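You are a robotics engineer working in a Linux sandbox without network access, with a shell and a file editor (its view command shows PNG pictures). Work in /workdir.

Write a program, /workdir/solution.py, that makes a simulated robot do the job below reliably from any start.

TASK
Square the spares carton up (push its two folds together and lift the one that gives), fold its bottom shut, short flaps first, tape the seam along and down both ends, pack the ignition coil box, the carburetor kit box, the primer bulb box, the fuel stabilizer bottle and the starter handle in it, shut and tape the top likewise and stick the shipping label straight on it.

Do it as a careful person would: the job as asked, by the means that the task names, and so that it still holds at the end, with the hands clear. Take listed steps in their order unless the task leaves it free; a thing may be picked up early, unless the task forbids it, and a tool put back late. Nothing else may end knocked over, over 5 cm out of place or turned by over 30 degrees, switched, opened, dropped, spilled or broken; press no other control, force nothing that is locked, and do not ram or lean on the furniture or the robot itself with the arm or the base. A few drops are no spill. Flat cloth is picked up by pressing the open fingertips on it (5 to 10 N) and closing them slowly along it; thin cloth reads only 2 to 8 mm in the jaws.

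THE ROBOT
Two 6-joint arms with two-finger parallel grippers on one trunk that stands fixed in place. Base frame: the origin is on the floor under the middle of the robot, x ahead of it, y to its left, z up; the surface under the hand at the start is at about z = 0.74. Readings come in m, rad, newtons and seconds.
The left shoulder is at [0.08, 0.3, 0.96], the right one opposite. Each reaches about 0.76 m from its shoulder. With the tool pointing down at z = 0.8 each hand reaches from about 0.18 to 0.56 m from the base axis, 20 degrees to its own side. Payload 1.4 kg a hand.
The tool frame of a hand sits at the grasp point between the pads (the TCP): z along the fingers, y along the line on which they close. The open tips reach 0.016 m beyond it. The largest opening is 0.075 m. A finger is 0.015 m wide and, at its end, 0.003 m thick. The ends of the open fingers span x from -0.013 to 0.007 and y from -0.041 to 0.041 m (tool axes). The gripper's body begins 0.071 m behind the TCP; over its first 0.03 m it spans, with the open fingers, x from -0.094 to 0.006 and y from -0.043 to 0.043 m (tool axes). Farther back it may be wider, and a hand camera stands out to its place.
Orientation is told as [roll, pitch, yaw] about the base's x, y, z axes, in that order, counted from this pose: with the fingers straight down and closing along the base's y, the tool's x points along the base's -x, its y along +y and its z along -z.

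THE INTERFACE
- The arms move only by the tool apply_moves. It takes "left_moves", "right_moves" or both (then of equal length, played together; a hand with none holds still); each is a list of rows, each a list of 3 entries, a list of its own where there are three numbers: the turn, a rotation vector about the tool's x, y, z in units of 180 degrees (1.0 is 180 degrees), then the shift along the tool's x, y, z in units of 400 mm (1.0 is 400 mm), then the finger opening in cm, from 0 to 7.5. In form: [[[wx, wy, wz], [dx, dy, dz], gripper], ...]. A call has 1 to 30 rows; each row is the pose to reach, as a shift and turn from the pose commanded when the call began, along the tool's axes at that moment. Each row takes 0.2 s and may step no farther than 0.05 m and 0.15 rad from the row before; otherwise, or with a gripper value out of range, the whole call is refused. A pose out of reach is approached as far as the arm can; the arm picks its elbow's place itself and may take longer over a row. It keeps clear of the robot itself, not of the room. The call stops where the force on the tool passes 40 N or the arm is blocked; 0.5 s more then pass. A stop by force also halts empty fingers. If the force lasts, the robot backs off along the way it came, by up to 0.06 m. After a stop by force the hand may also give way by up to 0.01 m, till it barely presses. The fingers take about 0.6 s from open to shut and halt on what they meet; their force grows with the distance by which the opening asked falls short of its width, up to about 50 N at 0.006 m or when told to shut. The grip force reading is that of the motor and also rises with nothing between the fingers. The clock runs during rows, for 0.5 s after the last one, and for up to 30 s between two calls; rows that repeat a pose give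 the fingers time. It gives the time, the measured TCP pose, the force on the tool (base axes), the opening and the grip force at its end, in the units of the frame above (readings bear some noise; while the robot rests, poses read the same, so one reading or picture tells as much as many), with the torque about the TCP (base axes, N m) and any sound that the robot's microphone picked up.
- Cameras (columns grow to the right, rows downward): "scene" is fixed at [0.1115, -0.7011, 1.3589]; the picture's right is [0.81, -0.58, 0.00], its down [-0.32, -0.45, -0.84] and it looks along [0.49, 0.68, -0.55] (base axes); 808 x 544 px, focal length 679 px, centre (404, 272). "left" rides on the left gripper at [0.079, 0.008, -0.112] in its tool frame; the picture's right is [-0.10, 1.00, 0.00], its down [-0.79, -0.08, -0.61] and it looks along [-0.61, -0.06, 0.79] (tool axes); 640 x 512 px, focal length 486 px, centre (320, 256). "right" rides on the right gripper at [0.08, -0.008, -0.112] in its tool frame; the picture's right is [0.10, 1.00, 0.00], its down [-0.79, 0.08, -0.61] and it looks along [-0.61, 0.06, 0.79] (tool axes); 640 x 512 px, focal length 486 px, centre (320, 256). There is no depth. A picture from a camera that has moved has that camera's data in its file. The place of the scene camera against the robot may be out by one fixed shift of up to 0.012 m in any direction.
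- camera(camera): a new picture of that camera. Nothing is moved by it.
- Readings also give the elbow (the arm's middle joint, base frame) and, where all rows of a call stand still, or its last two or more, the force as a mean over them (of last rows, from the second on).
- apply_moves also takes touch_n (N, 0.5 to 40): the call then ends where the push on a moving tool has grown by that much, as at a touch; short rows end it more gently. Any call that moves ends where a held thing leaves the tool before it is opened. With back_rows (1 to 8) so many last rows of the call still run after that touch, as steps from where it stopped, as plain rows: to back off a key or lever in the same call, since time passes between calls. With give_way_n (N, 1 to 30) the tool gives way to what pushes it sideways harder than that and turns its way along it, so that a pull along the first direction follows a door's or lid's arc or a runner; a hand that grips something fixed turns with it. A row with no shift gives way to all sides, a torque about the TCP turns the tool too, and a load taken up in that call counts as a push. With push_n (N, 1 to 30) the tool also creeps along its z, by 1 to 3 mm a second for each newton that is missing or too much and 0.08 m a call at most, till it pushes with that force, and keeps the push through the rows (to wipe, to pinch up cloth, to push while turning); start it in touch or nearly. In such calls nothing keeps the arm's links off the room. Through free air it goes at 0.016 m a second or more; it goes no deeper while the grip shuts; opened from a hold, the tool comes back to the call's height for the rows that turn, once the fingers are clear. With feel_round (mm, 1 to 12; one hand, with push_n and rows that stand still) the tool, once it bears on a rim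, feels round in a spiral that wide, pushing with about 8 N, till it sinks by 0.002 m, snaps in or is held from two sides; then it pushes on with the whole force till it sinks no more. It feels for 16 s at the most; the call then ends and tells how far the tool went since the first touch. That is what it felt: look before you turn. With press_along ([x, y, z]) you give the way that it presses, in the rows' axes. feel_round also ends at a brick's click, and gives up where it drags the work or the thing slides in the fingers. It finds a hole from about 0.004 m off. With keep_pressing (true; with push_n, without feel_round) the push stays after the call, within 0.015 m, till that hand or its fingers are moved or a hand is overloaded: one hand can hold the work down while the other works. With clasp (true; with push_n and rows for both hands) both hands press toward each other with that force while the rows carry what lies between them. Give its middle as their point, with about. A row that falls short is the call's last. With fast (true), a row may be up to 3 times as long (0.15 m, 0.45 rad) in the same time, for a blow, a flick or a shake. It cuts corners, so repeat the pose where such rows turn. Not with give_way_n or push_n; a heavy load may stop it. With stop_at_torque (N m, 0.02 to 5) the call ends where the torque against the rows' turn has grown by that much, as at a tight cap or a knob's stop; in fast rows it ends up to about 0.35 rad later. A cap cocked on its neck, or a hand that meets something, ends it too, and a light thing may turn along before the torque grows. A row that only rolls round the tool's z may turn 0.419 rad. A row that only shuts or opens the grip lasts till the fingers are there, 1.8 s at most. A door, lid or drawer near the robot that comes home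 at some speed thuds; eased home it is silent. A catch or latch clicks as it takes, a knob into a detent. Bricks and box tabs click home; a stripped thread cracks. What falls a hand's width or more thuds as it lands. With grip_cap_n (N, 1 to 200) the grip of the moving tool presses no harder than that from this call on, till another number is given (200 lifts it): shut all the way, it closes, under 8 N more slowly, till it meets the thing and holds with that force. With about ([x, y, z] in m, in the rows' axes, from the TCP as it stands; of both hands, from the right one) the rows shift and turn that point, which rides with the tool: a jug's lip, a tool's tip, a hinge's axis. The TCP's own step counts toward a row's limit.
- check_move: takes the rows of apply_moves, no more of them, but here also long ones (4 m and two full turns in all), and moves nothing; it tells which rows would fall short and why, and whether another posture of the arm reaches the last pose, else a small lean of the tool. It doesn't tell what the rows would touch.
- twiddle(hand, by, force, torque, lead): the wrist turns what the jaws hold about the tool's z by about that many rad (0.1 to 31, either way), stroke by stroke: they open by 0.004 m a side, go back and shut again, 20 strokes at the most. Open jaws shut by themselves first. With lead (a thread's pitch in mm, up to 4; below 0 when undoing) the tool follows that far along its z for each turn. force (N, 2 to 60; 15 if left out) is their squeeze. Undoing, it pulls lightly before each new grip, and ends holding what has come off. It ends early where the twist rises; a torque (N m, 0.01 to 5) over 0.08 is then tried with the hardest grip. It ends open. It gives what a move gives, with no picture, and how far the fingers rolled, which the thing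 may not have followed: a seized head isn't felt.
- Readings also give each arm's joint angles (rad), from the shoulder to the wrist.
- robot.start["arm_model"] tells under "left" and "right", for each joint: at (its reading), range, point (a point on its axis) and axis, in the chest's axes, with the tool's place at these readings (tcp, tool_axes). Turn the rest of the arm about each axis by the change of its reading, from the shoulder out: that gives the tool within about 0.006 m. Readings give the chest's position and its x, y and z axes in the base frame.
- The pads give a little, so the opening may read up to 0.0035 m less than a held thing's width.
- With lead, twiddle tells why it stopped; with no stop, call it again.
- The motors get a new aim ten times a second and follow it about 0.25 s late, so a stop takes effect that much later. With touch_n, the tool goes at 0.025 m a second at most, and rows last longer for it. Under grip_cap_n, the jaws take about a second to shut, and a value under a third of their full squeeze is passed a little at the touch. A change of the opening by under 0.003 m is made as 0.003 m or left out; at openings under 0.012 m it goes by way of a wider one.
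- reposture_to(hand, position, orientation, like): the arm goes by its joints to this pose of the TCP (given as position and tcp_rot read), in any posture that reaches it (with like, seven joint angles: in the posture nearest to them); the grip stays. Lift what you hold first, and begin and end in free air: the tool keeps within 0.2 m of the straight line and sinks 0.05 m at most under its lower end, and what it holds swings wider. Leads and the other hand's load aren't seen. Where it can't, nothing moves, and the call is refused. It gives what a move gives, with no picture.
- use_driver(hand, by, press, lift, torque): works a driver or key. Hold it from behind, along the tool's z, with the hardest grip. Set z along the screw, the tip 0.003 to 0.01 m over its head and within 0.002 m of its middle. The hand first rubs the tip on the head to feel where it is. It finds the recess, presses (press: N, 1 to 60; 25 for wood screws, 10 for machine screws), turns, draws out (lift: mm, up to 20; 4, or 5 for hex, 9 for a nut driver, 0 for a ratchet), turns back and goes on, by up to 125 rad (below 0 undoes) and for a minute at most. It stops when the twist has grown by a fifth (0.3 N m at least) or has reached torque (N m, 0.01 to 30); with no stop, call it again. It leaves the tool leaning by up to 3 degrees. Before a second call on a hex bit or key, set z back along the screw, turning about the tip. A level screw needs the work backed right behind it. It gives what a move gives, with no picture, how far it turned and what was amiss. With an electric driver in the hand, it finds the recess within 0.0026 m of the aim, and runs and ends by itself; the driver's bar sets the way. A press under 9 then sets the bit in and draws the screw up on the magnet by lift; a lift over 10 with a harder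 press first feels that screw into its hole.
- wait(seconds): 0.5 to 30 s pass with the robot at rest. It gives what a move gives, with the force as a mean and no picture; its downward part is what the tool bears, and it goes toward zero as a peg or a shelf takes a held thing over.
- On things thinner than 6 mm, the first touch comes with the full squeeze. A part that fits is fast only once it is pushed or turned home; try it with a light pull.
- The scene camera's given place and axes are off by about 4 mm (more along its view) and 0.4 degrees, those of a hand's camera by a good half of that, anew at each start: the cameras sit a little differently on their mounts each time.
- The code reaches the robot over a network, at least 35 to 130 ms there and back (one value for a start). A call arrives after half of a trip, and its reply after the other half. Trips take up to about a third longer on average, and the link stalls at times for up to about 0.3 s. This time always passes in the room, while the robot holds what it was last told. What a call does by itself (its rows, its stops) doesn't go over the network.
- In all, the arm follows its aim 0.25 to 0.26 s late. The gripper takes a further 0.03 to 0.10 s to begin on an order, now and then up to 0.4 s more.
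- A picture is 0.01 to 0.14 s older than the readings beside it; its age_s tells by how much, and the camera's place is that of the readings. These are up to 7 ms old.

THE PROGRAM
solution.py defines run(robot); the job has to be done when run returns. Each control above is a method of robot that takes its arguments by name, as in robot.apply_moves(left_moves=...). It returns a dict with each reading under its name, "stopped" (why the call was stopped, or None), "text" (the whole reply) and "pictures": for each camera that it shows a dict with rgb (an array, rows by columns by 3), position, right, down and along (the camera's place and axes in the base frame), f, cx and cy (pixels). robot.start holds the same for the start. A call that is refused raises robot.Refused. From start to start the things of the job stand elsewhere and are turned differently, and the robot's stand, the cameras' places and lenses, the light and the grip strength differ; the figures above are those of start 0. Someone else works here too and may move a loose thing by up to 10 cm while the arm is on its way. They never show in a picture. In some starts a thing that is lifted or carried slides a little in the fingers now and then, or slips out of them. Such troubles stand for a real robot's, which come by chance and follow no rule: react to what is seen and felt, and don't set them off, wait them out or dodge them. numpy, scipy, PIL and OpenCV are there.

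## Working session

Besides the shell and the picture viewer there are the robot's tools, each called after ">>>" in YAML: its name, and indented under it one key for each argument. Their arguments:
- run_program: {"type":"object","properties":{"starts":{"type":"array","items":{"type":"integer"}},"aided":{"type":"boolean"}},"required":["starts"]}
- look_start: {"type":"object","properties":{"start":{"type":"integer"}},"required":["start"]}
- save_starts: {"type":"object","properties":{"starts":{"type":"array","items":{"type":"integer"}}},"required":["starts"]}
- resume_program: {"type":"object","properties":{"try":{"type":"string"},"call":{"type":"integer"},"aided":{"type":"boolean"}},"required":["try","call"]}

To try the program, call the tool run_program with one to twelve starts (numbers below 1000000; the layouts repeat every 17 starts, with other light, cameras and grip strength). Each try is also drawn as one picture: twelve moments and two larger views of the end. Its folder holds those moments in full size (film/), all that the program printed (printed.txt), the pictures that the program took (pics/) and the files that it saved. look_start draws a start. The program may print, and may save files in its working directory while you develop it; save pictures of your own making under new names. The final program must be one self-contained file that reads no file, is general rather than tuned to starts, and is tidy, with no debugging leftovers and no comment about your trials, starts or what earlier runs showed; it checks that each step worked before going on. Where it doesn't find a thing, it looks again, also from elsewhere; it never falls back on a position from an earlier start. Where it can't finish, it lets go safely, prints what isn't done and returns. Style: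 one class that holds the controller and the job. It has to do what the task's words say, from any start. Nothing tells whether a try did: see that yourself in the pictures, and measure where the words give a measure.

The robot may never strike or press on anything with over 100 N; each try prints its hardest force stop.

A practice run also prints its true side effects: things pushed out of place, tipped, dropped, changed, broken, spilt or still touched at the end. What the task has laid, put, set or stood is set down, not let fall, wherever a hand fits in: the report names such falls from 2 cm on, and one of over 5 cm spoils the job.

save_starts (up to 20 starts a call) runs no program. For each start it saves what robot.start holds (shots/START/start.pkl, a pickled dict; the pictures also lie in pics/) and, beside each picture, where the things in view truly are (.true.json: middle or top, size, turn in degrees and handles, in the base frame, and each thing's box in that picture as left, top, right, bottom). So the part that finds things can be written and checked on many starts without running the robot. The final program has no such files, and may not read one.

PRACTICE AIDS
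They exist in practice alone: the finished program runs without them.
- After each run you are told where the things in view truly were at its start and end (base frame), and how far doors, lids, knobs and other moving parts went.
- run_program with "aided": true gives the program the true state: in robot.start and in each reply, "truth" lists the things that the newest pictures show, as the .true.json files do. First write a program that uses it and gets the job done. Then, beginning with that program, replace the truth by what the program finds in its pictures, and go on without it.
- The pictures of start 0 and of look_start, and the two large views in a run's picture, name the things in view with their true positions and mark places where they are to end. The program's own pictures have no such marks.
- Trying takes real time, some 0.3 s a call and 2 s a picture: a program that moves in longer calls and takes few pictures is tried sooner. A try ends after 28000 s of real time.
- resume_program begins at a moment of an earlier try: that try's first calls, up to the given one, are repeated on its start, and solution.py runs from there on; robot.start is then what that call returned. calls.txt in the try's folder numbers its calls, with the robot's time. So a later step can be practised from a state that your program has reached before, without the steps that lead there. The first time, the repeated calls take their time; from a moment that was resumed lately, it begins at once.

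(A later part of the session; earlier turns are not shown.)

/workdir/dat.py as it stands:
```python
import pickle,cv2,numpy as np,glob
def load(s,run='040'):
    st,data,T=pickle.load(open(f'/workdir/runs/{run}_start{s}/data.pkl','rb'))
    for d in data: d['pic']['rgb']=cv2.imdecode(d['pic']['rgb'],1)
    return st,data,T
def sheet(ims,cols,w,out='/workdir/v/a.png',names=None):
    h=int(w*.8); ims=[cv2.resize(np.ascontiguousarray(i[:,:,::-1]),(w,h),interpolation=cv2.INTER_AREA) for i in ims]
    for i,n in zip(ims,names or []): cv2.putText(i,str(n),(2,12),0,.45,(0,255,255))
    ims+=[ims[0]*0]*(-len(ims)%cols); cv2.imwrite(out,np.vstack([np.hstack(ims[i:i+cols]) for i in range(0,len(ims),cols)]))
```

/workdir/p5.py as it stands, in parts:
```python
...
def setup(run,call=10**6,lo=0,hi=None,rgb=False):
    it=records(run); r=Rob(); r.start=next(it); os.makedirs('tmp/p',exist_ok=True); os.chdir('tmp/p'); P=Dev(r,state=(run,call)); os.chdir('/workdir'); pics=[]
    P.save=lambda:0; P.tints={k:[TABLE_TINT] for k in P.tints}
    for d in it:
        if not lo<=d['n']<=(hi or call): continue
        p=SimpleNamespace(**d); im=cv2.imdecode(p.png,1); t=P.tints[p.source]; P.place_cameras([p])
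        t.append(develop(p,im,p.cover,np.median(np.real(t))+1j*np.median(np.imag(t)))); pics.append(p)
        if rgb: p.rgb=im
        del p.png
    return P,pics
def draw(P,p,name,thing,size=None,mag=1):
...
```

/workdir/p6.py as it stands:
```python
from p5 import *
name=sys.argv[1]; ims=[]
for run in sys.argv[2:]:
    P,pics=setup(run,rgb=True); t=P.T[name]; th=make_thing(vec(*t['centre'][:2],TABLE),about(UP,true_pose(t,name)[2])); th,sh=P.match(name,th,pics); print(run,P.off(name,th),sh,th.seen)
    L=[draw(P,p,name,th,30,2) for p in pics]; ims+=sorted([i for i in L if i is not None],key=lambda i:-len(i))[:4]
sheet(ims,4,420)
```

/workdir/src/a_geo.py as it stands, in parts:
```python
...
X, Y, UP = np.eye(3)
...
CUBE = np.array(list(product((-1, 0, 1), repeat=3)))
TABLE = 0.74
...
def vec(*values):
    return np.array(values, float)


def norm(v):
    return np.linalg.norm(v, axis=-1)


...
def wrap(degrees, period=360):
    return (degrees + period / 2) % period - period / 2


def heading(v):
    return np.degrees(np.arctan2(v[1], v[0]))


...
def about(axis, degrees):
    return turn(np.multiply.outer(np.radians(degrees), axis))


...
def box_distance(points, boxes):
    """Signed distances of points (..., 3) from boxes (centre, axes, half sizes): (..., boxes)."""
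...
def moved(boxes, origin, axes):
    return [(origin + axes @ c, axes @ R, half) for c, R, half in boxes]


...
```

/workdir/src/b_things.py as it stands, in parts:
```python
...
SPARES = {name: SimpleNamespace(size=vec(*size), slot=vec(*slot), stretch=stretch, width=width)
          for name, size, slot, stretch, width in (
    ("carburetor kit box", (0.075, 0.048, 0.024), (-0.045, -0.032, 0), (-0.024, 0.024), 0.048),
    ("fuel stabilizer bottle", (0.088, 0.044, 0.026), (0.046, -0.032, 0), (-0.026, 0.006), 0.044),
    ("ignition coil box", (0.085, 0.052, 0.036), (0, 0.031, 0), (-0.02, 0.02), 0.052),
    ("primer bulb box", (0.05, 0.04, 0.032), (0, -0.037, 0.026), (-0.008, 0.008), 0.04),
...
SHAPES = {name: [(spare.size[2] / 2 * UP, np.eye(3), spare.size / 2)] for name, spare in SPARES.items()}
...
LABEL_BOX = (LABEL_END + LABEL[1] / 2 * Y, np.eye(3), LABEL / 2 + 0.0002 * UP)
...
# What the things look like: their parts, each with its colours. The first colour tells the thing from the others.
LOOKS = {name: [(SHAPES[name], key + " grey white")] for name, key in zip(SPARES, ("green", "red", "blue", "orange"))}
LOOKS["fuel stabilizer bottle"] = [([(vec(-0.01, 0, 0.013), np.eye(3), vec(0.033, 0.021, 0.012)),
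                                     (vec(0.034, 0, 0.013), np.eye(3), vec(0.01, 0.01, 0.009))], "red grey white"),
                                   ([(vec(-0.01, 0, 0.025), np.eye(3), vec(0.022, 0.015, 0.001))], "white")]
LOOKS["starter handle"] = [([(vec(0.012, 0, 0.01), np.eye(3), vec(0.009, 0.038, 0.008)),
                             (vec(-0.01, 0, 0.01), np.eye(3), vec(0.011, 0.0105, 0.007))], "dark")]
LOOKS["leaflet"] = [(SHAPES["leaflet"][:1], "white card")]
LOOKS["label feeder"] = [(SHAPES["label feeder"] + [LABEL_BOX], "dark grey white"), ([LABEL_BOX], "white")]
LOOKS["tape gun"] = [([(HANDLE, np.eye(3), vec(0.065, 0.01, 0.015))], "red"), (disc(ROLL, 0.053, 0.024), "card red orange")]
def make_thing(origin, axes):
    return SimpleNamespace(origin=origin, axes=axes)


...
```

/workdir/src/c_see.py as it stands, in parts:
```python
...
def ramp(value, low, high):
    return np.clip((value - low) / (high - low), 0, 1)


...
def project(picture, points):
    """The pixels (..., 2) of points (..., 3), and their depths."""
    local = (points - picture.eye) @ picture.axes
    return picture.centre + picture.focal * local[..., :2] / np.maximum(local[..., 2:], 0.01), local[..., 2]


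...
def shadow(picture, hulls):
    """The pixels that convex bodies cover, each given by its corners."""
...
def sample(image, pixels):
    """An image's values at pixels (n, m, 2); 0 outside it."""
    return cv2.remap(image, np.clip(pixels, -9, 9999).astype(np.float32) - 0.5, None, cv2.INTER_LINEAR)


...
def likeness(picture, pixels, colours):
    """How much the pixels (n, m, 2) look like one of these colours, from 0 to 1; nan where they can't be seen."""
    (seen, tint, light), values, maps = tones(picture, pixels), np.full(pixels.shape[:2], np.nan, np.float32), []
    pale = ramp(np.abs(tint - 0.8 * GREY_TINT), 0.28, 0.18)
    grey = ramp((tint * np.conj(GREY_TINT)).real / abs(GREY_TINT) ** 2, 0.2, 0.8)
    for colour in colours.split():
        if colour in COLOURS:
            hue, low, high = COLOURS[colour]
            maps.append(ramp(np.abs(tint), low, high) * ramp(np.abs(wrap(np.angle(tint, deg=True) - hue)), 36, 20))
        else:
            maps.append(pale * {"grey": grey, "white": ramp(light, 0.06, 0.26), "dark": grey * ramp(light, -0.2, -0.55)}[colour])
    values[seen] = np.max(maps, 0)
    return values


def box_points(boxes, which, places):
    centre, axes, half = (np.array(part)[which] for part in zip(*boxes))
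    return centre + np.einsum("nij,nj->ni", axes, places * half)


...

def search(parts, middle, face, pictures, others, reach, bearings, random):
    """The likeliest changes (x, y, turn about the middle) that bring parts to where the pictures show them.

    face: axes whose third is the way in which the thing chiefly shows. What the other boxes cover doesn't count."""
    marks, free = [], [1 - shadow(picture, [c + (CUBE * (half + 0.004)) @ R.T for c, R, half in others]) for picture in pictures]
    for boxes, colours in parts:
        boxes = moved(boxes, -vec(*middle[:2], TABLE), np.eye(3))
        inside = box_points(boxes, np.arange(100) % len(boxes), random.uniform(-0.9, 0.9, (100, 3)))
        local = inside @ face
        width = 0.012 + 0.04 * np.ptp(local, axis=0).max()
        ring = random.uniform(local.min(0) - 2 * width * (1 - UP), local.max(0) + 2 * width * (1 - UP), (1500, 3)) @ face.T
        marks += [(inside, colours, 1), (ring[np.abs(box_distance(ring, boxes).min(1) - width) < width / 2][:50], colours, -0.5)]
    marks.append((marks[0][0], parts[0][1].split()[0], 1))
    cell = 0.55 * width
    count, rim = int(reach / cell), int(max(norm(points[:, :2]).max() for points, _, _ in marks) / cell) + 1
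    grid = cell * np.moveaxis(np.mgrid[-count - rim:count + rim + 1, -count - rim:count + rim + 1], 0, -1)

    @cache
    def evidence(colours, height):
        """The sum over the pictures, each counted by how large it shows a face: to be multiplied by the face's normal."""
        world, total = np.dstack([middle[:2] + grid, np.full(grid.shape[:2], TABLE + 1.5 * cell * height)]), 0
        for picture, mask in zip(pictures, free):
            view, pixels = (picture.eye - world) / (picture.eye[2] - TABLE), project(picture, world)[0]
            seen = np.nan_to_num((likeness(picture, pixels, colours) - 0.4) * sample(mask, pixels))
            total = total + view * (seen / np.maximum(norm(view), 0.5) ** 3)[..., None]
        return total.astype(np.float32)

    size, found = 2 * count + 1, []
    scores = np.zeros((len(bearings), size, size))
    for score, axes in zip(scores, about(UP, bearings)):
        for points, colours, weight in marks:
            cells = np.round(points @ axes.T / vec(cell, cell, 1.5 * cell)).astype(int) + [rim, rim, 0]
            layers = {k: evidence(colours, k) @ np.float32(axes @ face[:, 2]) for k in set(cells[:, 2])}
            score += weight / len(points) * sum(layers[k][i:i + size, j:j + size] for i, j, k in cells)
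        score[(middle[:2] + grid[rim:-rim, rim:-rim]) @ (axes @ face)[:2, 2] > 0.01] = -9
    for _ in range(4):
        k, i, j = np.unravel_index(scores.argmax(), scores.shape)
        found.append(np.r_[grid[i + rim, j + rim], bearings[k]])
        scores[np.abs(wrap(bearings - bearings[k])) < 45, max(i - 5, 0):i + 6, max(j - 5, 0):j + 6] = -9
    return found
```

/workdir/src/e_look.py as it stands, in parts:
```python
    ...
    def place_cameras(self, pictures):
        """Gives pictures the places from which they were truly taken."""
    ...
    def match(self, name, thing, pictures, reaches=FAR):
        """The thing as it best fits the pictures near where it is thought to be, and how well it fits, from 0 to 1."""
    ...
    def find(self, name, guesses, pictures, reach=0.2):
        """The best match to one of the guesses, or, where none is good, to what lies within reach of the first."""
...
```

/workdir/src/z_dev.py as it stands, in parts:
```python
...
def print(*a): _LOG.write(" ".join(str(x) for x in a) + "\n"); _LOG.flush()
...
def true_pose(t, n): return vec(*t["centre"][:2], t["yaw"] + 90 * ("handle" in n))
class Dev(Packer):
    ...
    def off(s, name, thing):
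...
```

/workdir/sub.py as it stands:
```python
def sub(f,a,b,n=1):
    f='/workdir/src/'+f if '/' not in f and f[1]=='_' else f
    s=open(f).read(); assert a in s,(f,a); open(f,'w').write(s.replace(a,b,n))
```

View /workdir/v/a.png

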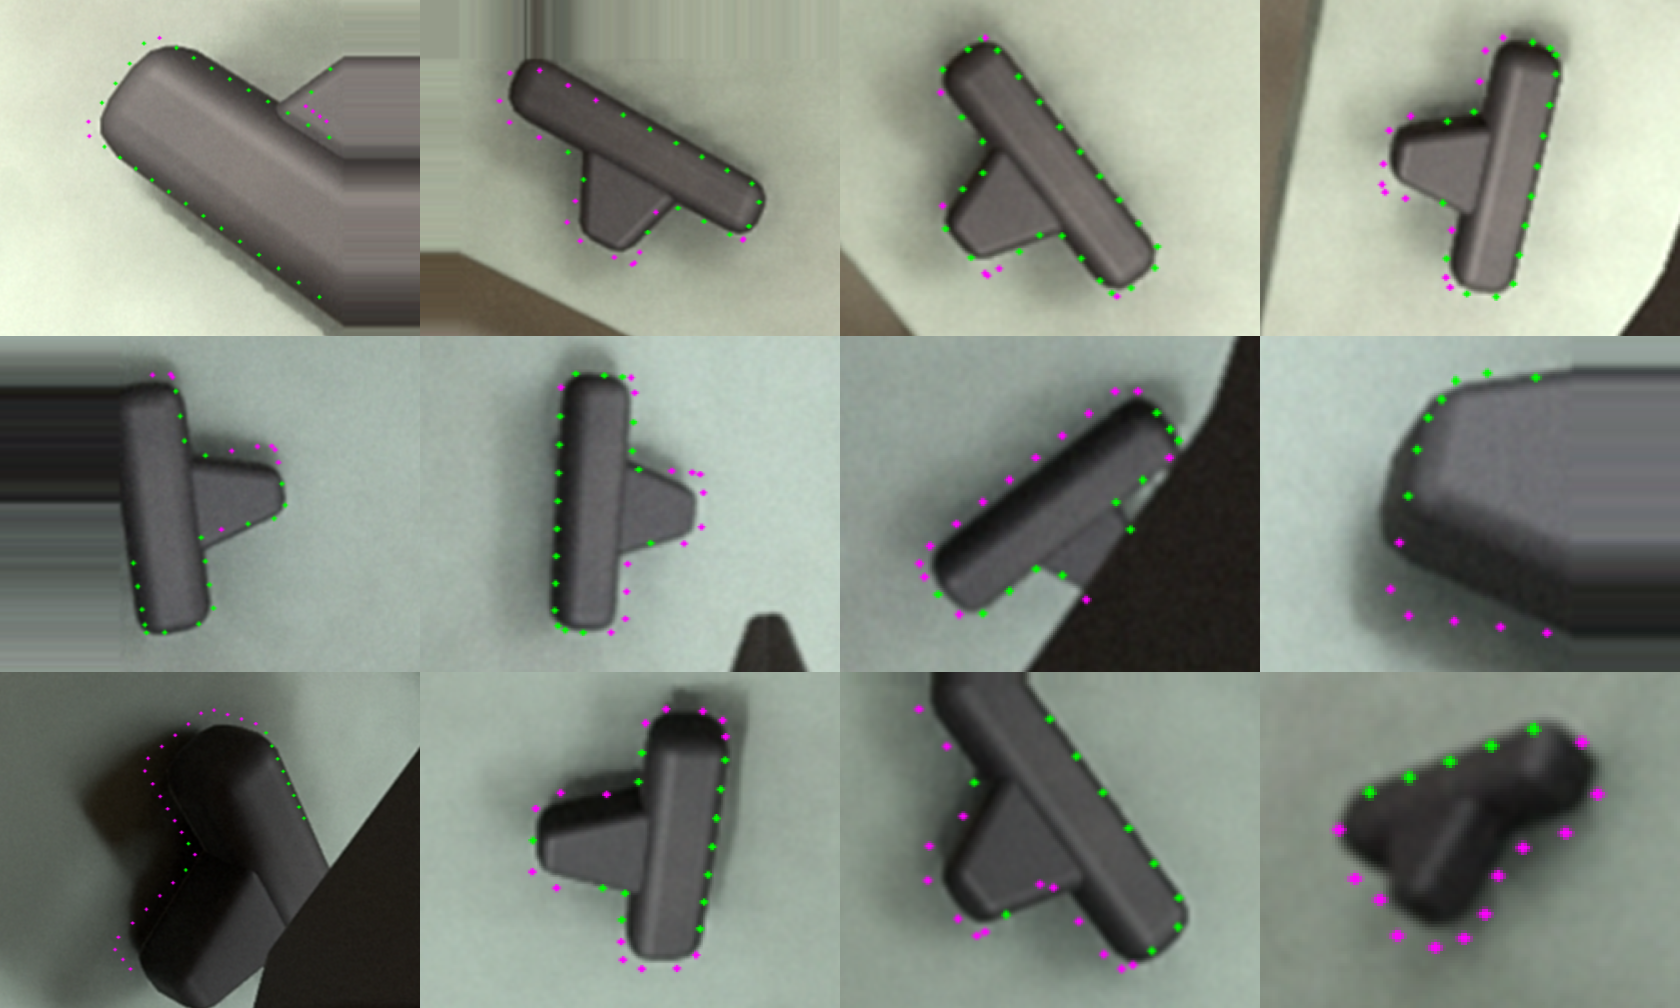

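```bash
cd /workdir; python3 - <<'E'
from sub import sub
sub('b_things.py','''LOOKS["starter handle"] = [([(vec(0.012, 0, 0.01), np.eye(3), vec(0.009, 0.038, 0.008)),
                             (vec(-0.01, 0, 0.01), np.eye(3), vec(0.011, 0.0105, 0.007))], "dark")]''','''LOOKS["starter handle"] = [([(vec(0.012, 0, 0.0115), np.eye(3), vec(0.0085, 0.0365, 0.005))]
                            + [(vec(-0.008, s * 0.005, 0.011), about(UP, s * 17), vec(0.012, 0.005, 0.005)) for s in (-1, 1)], "dark")]''')
sub('b_things.py','''[(SHAPES["label feeder"] + [LABEL_BOX], "dark grey white"), ([LABEL_BOX], "white")]''','''[([(vec(0, 0.003, 0.0365), np.eye(3), vec(0.0575, 0.053, 0.036)), LABEL_BOX], "dark grey white"),
                         ([LABEL_BOX], "white")]''')
sub('b_things.py','''vec(0.033, 0.021, 0.012)),
                                     (vec(0.034, 0, 0.013), np.eye(3), vec(0.01, 0.01, 0.009))], "red grey white"),
                                   ([(vec(-0.01, 0, 0.025), np.eye(3), vec(0.022, 0.015, 0.001))], "white")]''','''vec(0.0335, 0.0215, 0.0105)),
                                     (vec(0.0335, 0, 0.013), np.eye(3), vec(0.0095, 0.0087, 0.008))], "red grey white"),
                                   ([(vec(-0.01, 0, 0.025), np.eye(3), vec(0.0245, 0.0137, 0.001))], "white")]''')
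sub('b_things.py','''LOOKS = {name: [(SHAPES[name], key + " grey white")] for name, key in zip(SPARES, ("green", "red", "blue", "orange"))}''','''LOOKS = {name: [([(*SHAPES[name][0][:2], SHAPES[name][0][2] - 0.0006)], key + " grey white")]
         for name, key in zip(SPARES, ("green", "red", "blue", "orange"))}''')
E
cat > p8.py <<'E'
from p5 import *
for run in sys.argv[1:]:
    P,pics=setup(run,hi=47); print(run); P.things={}
    for n in list(LOOKS)[::-1]:
        t,sh=P.find(n,[make_thing(vec(.3,0,TABLE),np.eye(3))],pics,.7)
        if sh>.4: P.things[n]=t
E
python3 p8.py 070_start{0,5,9,13} | grep -v 'tape\|leaf\|carb\|ignit';  python3 p6.py "primer bulb box" 070_start0 070_start3 070_start9
```

```text
070_start0
   find label f #1000000 -6 1 mm -0.1 deg 0.85 464 | -53 -23 mm -179.9 deg 0.43 504
   find starter #1000000 -5 -2 mm 1.0 deg 0.81 134 | 8 16 mm -77.6 deg 0.43 129
   find primer  #1000000 -8 -1 mm 2.0 deg 0.62 185 | -8 -1 mm 2.4 deg 0.62 185
   find fuel st #1000000 -7 -3 mm -0.9 deg 0.78 190 | -7 -3 mm -0.2 deg 0.78 189
070_start5
   find label f #1000000 -13 -2 mm 0.6 deg 0.75 705 | -12 -1 mm 5.0 deg 0.64 718
   find starter #1000000 -12 -3 mm 1.7 deg 0.69 167 | -12 -3 mm 1.0 deg 0.69 168
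   find primer  #1000000 -14 -4 mm -0.9 deg 0.67 174 | -13 -4 mm 0.1 deg 0.67 174
   find fuel st #1000000 -13 -3 mm 0.1 deg 0.81 388 | -13 -3 mm -0.4 deg 0.80 389
070_start9
   find label f #1000000 -5 2 mm 0.1 deg 0.52 445 | -5 2 mm -0.5 deg 0.52 446
   find starter #1000000 -2 3 mm 0.6 deg 0.67 121 | -2 3 mm 2.3 deg 0.66 121
   find primer  #1000000 -4 5 mm -3.1 deg 0.60 96 | -5 5 mm -3.1 deg 0.60 95
   find fuel st #1000000 -1 4 mm 2.0 deg 0.70 187 | -1 4 mm -0.8 deg 0.70 187
070_start13
   find label f #1000000 -7 -0 mm 0.0 deg 0.81 559 | -14 -4 mm -86.3 deg 0.29 540
   find starter #1000000 -3 -0 mm -1.1 deg 0.81 133 | 0 7 mm -142.5 deg 0.43 134
   find primer  #1000000 -6 -3 mm -3.6 deg 0.70 115 | -6 -3 mm -3.6 deg 0.70 115
   find fuel st #1000000 -7 -1 mm -0.8 deg 0.87 264 | -7 -1 mm 0.2 deg 0.84 263
070_start0 -8 -1 mm 0.2 deg 0.6707317073170732 328
070_start3 -3 -6 mm -1.8 deg 0.6130952380952381 168
070_start9 -5 5 mm -0.9 deg 0.6041666666666666 96
```

View /workdir/v/a.png

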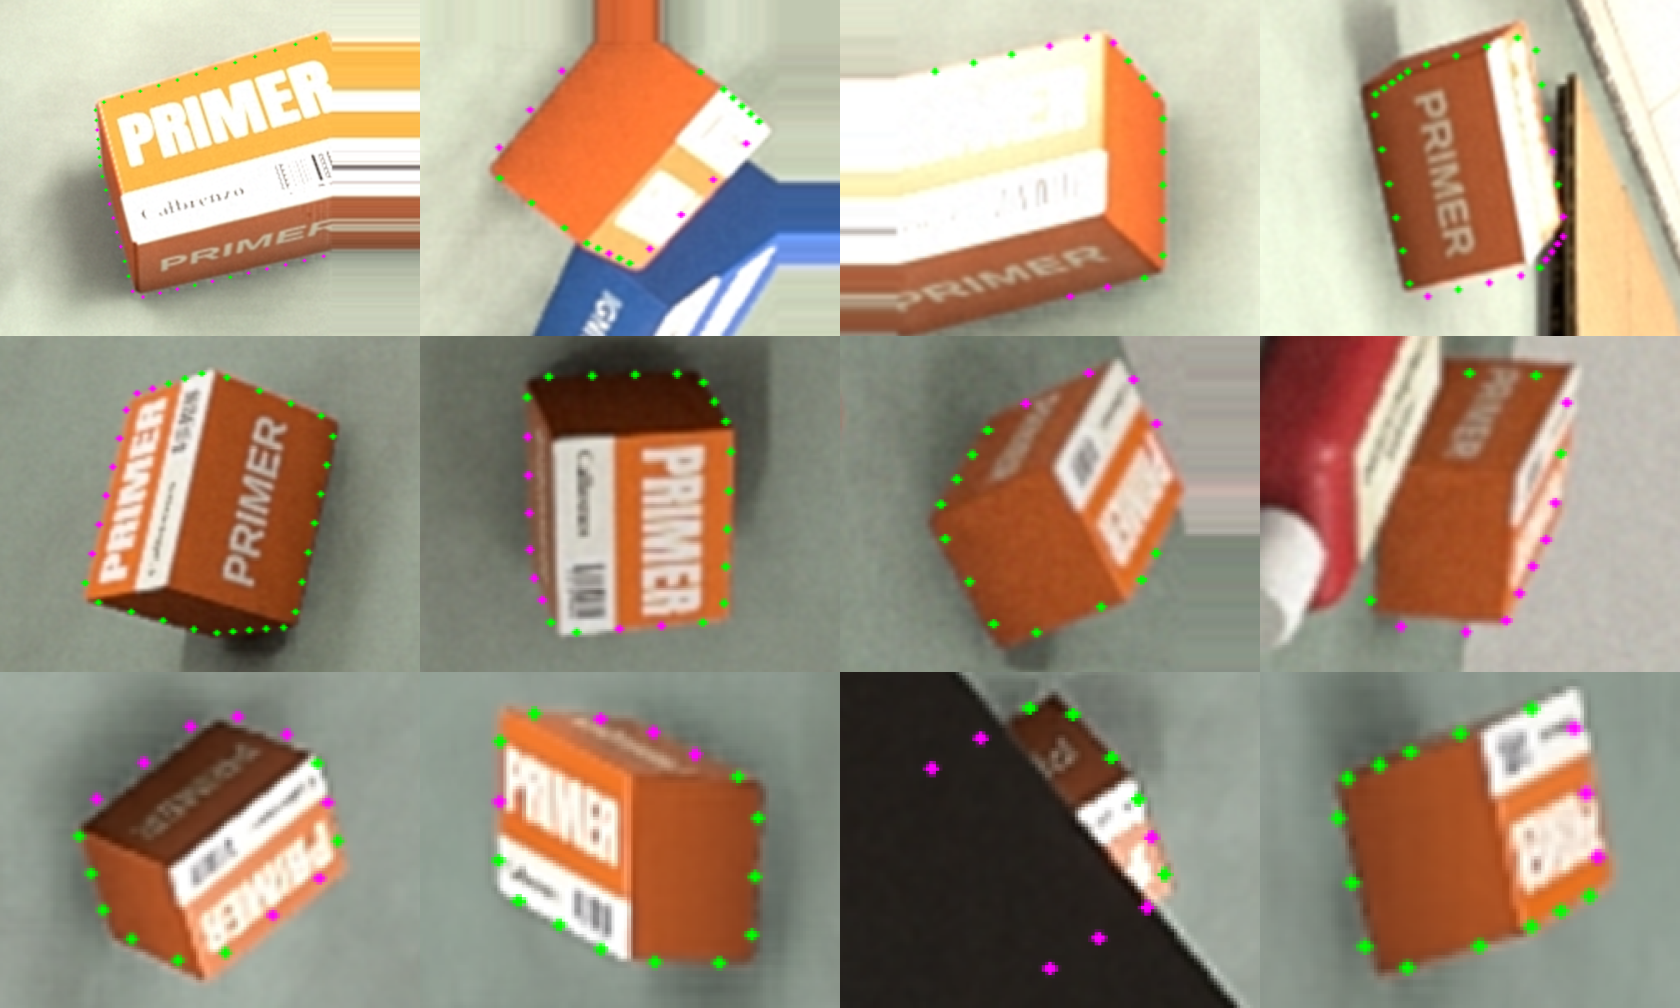

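```bash
cd /workdir; python3 - <<'E'
from sub import sub
sub('b_things.py','("green", "red", "blue", "orange")','("green", "red", "blue", "orange card")')
from p5 import *
P,pics=setup('070_start15',rgb=True); ims=[]
for p in pics:
    im=p.rgb.copy(); m=p.image[...,3]<255; im[m]=im[m]*.6+[0,0,100]; ims.append(im)
sheet(ims[:30],6,300,names=[f'{p.source} {p.n}' for p in pics])
E
```

```text
(no output)
```

View /workdir/v/a.png

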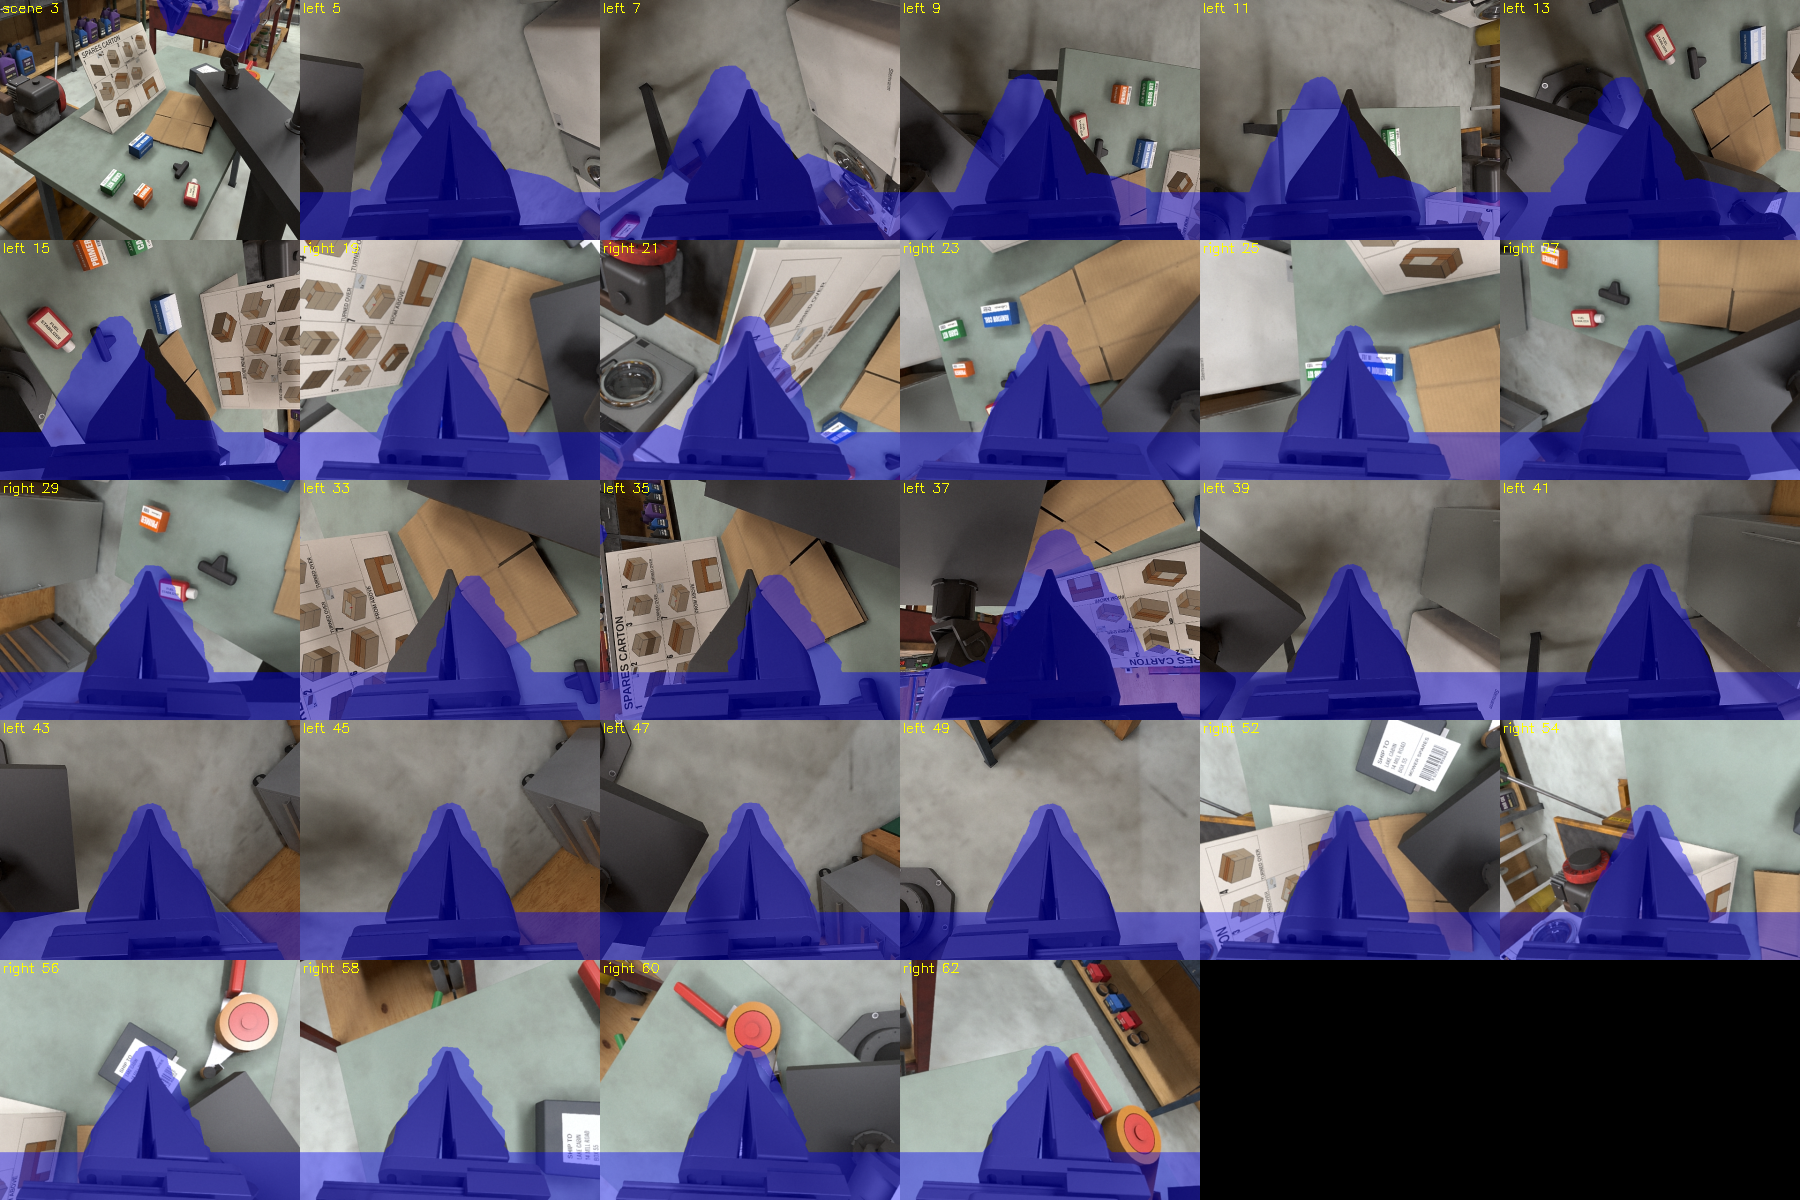

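```bash
cd /workdir; python3 - <<'E'
from sub import sub
sub('p5.py',"t=P.tints[p.source]; P.place_cameras([p])","t=P.tints[p.source]")
sub('p5.py',"    return P,pics","    P.place_cameras(pics); return P,pics")
sub('c_see.py','''    for boxes, colours in parts:
        boxes = moved(boxes, -vec(*middle[:2], TABLE), np.eye(3))''','''    for boxes, colours in parts + [(parts[0][0], parts[0][1].split()[0])]:
        boxes = moved(boxes, -vec(*middle[:2], TABLE), np.eye(3))''')
sub('c_see.py','''        marks += [(inside, colours, 1), (ring[np.abs(box_distance(ring, boxes).min(1) - width) < width / 2][:50], colours, -0.5)]
    marks.append((marks[0][0], parts[0][1].split()[0], 1))
''','''        marks += [(inside, colours, 1), (ring[np.abs(box_distance(ring, boxes).min(1) - width) < width / 2][:50], colours, RW)]
''')
E
cat > p8.py <<'E'
from p5 import *
import p5
def judge(s,n,f):
    t=s.T.get(n); f0=f
    good=[i for i,(th,sh) in enumerate(f) if t is None or norm(th.origin[:2]-t['centre'][:2])<.02 and abs(wrap(heading(th.axes[:,0])-true_pose(t,n)[2],180 if 'box' in n else 360))<8]
    b=int(np.argmax([x[1] for x in f])); bad=[x[1] for i,x in enumerate(f) if i not in good]
    out.append('%s%s %.2f/%.2f'%(n[:3],''.join(map(str,good)) or '-MISS',f[b][1],max(bad+[0])))
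Dev.judge=judge
for run in sys.argv[1:]:
    P,pics=setup(run,hi=47 if '15' not in run else 70)
    for p5.RW in (-.5,-1):
        P.things={}; out=[]
        for n in list(LOOKS)[::-1]:
            t,sh=P.find(n,[make_thing(vec(.3,0,TABLE),np.eye(3))],pics,.7)
            if sh>.4: P.things[n]=t
        print(run[-2:],p5.RW,' '.join(out))
E
(python3 p8.py 070_start{0,5,9} > tmp/o1 &  python3 p8.py 070_start{3,13,15} > tmp/o2; wait); cat tmp/o1 tmp/o2
python3 - <<'E'
from p5 import *
for c in (42,43,44):
    P,_=setup('070_start3',c,hi=-1); print(np.degrees(P.hand['right'].q).round(0))
print(np.degrees(P.arm['right'].range).round(0).T)
E
```

```text
t0 -0.5 tap0 0.73/0.38 lab0 0.84/0.43 lea0 0.55/0.48 sta0 0.78/0.44 pri3 0.78/0.47 ign013 0.78/0.36 fue02 0.78/0.61 car0123 0.88/0.00
t0 -1 tap0 0.73/0.38 lab03 0.84/0.43 lea0 0.55/0.41 sta0 0.78/0.36 pri01 0.81/0.46 ign3 0.78/0.18 fue0 0.77/0.62 car01 0.88/0.30
t5 -0.5 tap02 0.71/0.43 lab0 0.75/0.43 lea02 0.54/0.47 sta03 0.72/0.34 pri0 0.68/0.51 ign0123 0.64/0.00 fue03 0.81/0.71 car01 0.77/0.42
t5 -1 tap0 0.72/0.43 lab02 0.75/0.43 lea02 0.53/0.47 sta03 0.71/0.34 pri01 0.69/0.54 ign013 0.65/0.24 fue02 0.82/0.71 car012 0.77/0.43
t9 -0.5 tap03 0.59/0.16 lab1 0.51/0.29 lea0123 0.62/0.00 sta03 0.67/0.36 pri-MISS 0.35/0.35 ign012 0.79/0.42 fue02 0.70/0.62 car01 0.66/0.34
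t9 -1 tap0 0.59/0.40 lab0 0.51/0.30 lea0123 0.62/0.00 sta0 0.67/0.44 pri-MISS 0.34/0.34 ign02 0.78/0.42 fue-MISS 0.04/0.04 car01 0.65/0.00
t3 -0.5 tap01 0.75/0.40 lab02 0.85/0.47 lea0123 0.57/0.00 sta0 0.82/0.40 pri23 0.73/0.47 ign013 0.81/0.37 fue0 0.88/0.77 car01 0.76/0.58
t3 -1 tap0 0.75/0.40 lab0 0.85/0.47 lea0123 0.57/0.00 sta0 0.80/0.41 pri-MISS 0.35/0.35 ign3 0.79/0.18 fue0 0.88/0.76 car03 0.75/0.31
13 -0.5 tap01 0.74/0.42 lab0 0.82/0.41 lea0123 0.55/0.00 sta0 0.80/0.41 pri03 0.64/0.57 ign012 0.83/0.41 fue02 0.86/0.75 car01 0.80/0.30
13 -1 tap0 0.73/0.61 lab0 0.82/0.41 lea0123 0.54/0.00 sta0 0.81/0.40 pri-MISS 0.25/0.25 ign013 0.83/0.32 fue03 0.85/0.75 car01 0.80/0.36
15 -0.5 tap02 0.67/0.33 lab-MISS 0.15/0.15 lea0 0.52/0.13 sta0 0.77/0.43 pri01 0.80/0.54 ign01 0.86/0.56 fue03 0.90/0.77 car01 0.71/0.18
15 -1 tap0 0.67/0.33 lab-MISS 0.16/0.16 lea03 0.52/0.08 sta0 0.78/0.43 pri02 0.81/0.55 ign01 0.86/0.36 fue13 0.90/0.75 car-MISS 0.21/0.21
[ 44. -41. 143.  41.  75.  75.]
[ 27. -57. 102.  51.  31.  42.]
[ 27. -57. 102.  51.  31.  42.]
[[-148.  -88.    2.  -88.    2. -118.]
 [ 173.  118.  175.   88.  178.  118.]]
```

```bash
cd /workdir; python3 - <<'E'
from sub import sub
s=open('src/c_see.py').read(); i=s.index('def search(')
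s=s[:i]+'''def search(parts, middle, face, pictures, others, reach, bearings, random):
    """The likeliest changes (x, y, turn about the middle) that bring parts to where the pictures show them.

    face: axes whose third is the way in which the thing chiefly shows. What the other boxes cover doesn't count."""
    marks, free = [], [1 - shadow(picture, [c + (CUBE * (half + 0.004)) @ R.T for c, R, half in others]) for picture in pictures]
    for boxes, colours in parts[::-1]:
        boxes = moved(boxes, -vec(*middle[:2], TABLE), np.eye(3))
        inside = box_points(boxes, np.arange(100) % len(boxes), random.uniform(-0.9, 0.9, (100, 3)))
        local = inside @ face
        width = 0.012 + 0.04 * np.ptp(local, axis=0).max()
        ring = random.uniform(local.min(0) - 2 * width * (1 - UP), local.max(0) + 2 * width * (1 - UP), (1500, 3)) @ face.T
        ring = ring[np.abs(box_distance(ring, boxes).min(1) - width) < width / 2][:50]
        marks += [(inside, colours, 1), (ring, colours, -0.5)]
    marks += [(inside, colours.split()[0], KW), (ring, "table", TW * face[2, 2] ** 2)]
    cell = 0.55 * width
    count, rim = int(reach / cell), int(max(norm(points[:, :2]).max() for points, _, _ in marks) / cell) + 1
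    grid = cell * np.moveaxis(np.mgrid[-count - rim:count + rim + 1, -count - rim:count + rim + 1], 0, -1)

    @cache
    def evidence(colours, height):
        """The sums over the pictures of likeness and of sight, each to be multiplied by the normal of the face seen."""
        world, total = np.dstack([middle[:2] + grid, np.full(grid.shape[:2], TABLE + 1.5 * cell * height)]), 0
        for picture, mask in zip(pictures, free):
            view, pixels = (picture.eye - world) / (picture.eye[2] - TABLE), project(picture, world)[0]
            like = likeness(picture, pixels, colours) - 0.3
            sight = ~np.isnan(like) * sample(mask, pixels) / np.maximum(norm(view), 0.5) ** 3
            total = total + np.float32(view) * np.float32([np.nan_to_num(like) * sight, sight])[..., None]
        return total

    size, found = 2 * count + 1, []
    scores = np.zeros((len(bearings), size, size), np.float32)
    for score, axes in zip(scores, about(UP, bearings)):
        for points, colours, weight in marks:
            cells = np.round(points @ axes.T / vec(cell, cell, 1.5 * cell)).astype(int) + [rim, rim, 0]
            layers = {k: evidence(colours, k) @ np.float32(axes @ face[:, 2]) for k in set(cells[:, 2])}
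            layers = {k: like / (np.abs(sight) + W0) for k, (like, sight) in layers.items()}
            score += weight / len(points) * sum(layers[k][i:i + size, j:j + size] for i, j, k in cells)
        score[(middle[:2] + grid[rim:-rim, rim:-rim]) @ (axes @ face)[:2, 2] > 0.01] = -9
    for _ in range(6):
        k, i, j = np.unravel_index(scores.argmax(), scores.shape)
        found.append(np.r_[grid[i + rim, j + rim], bearings[k]])
        scores[np.abs(wrap(bearings - bearings[k])) < 45, max(i - 5, 0):i + 6, max(j - 5, 0):j + 6] = -9
    return found
'''
open('src/c_see.py','w').write(s)
sub('c_see.py','''        else:
            maps.append(pale''','''        elif colour == "table":
            maps.append(ramp(np.abs(tint), 0.11, 0.06) * ramp(light, -0.9, -0.5))
        else:
            maps.append(pale''')
sub('p8.py',"for p5.RW in (-.5,-1):","for p5.KW,p5.TW,p5.W0 in eval(os.environ['V']):")
sub('p8.py',"p5.RW,","(p5.KW,p5.TW,p5.W0),")
sub('p8.py',"%s%s %.2f/%.2f'%(n[:3],''.join(map(str,good)) or '-MISS',f[b][1],max(bad+[0]))","%s%s'%(n[:3],''.join(map(str,good)) or '-MISS')")
E
export V="[(1,1,.3),(2,1,.3),(1,1,1)]"; time (python3 p8.py 070_start{0,5,9} > tmp/o1 &  python3 p8.py 070_start{3,13,15} > tmp/o2; wait); cat tmp/o1 tmp/o2
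```

```text
t0 (1, 1, 0.3) tap023 lab05 lea5 sta04 pri23 ign01 fue03 car01
t0 (2, 1, 0.3) tap023 lab0 lea-MISS sta05 pri015 ign025 fue02 car01
t0 (1, 1, 1) tap03 lab04 lea4 sta05 pri14 ign023 fue034 car01
t5 (1, 1, 0.3) tap023 lab1 lea05 sta03 pri23 ign014 fue02 car014
t5 (2, 1, 0.3) tap02 lab13 lea4 sta03 pri024 ign013 fue02 car01
t5 (1, 1, 1) tap023 lab12 lea05 sta05 pri345 ign0123 fue035 car01
t9 (1, 1, 0.3) tap013 lab14 lea012345 sta1 pri23 ign345 fue01 car01
t9 (2, 1, 0.3) tap02 lab04 lea012345 sta0 pri04 ign234 fue12 car01
t9 (1, 1, 1) tap023 lab1 lea012345 sta0 pri023 ign023 fue13 car01
t3 (1, 1, 0.3) tap023 lab05 lea012345 sta035 pri023 ign014 fue03 car01
t3 (2, 1, 0.3) tap023 lab0 lea012345 sta04 pri12 ign014 fue04 car01
t3 (1, 1, 1) tap0234 lab0 lea012345 sta05 pri01 ign01 fue05 car01
13 (1, 1, 0.3) tap013 lab0 lea012345 sta14 pri13 ign0124 fue034 car012
13 (2, 1, 0.3) tap024 lab-MISS lea012345 sta0 pri04 ign01 fue14 car012
13 (1, 1, 1) tap023 lab0 lea012345 sta0 pri01 ign012 fue03 car0125
15 (1, 1, 0.3) tap05 lab-MISS lea2 sta0 pri01 ign0124 fue134 car0124
15 (2, 1, 0.3) tap03 lab-MISS lea2 sta04 pri01 ign014 fue13 car012
15 (1, 1, 1) tap02 lab-MISS lea01 sta03 pri03 ign0125 fue02 car013
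real	2m3.213s
user	4m1.398s
sys	0m0.760s
```

```bash
cd /workdir; cat > p9.py <<'E'
from p5 import *
name=sys.argv[1]; cols=sys.argv[2].split(','); ims=[]
for run in sys.argv[3:]:
    P,pics=setup(run,rgb=True); t=P.T.get(name); th=make_thing(vec(*t['centre'][:2],TABLE),about(UP,true_pose(t,name)[2])) if t else P.things[name]; th,sh=P.match(name,th,pics); print(run,P.off(name,th),sh,th.seen)
    L=sorted(pics,key=lambda p:-P.match(name,th,[p],())[0].seen)[:2]
    for p in L:
        ims.append(draw(P,p,name,th)); g=np.dstack(np.mgrid[:p.rgb.shape[0],:p.rgb.shape[1]][::-1])+.5
        ims.append(np.uint8(np.nan_to_num(np.dstack([likeness(p,g,c) for c in cols]),nan=.3)*255))
sheet(ims,4,420)
E
python3 p9.py "label feeder" dark,table,white 070_start15 070_start13 070_start9
```

```text
070_start15 -2 4 mm -0.7 deg 0.8270676691729323 266
070_start13 -6 1 mm -0.1 deg 0.8186274509803921 816
070_start9 -5 2 mm -0.5 deg 0.5134529147982063 446
```

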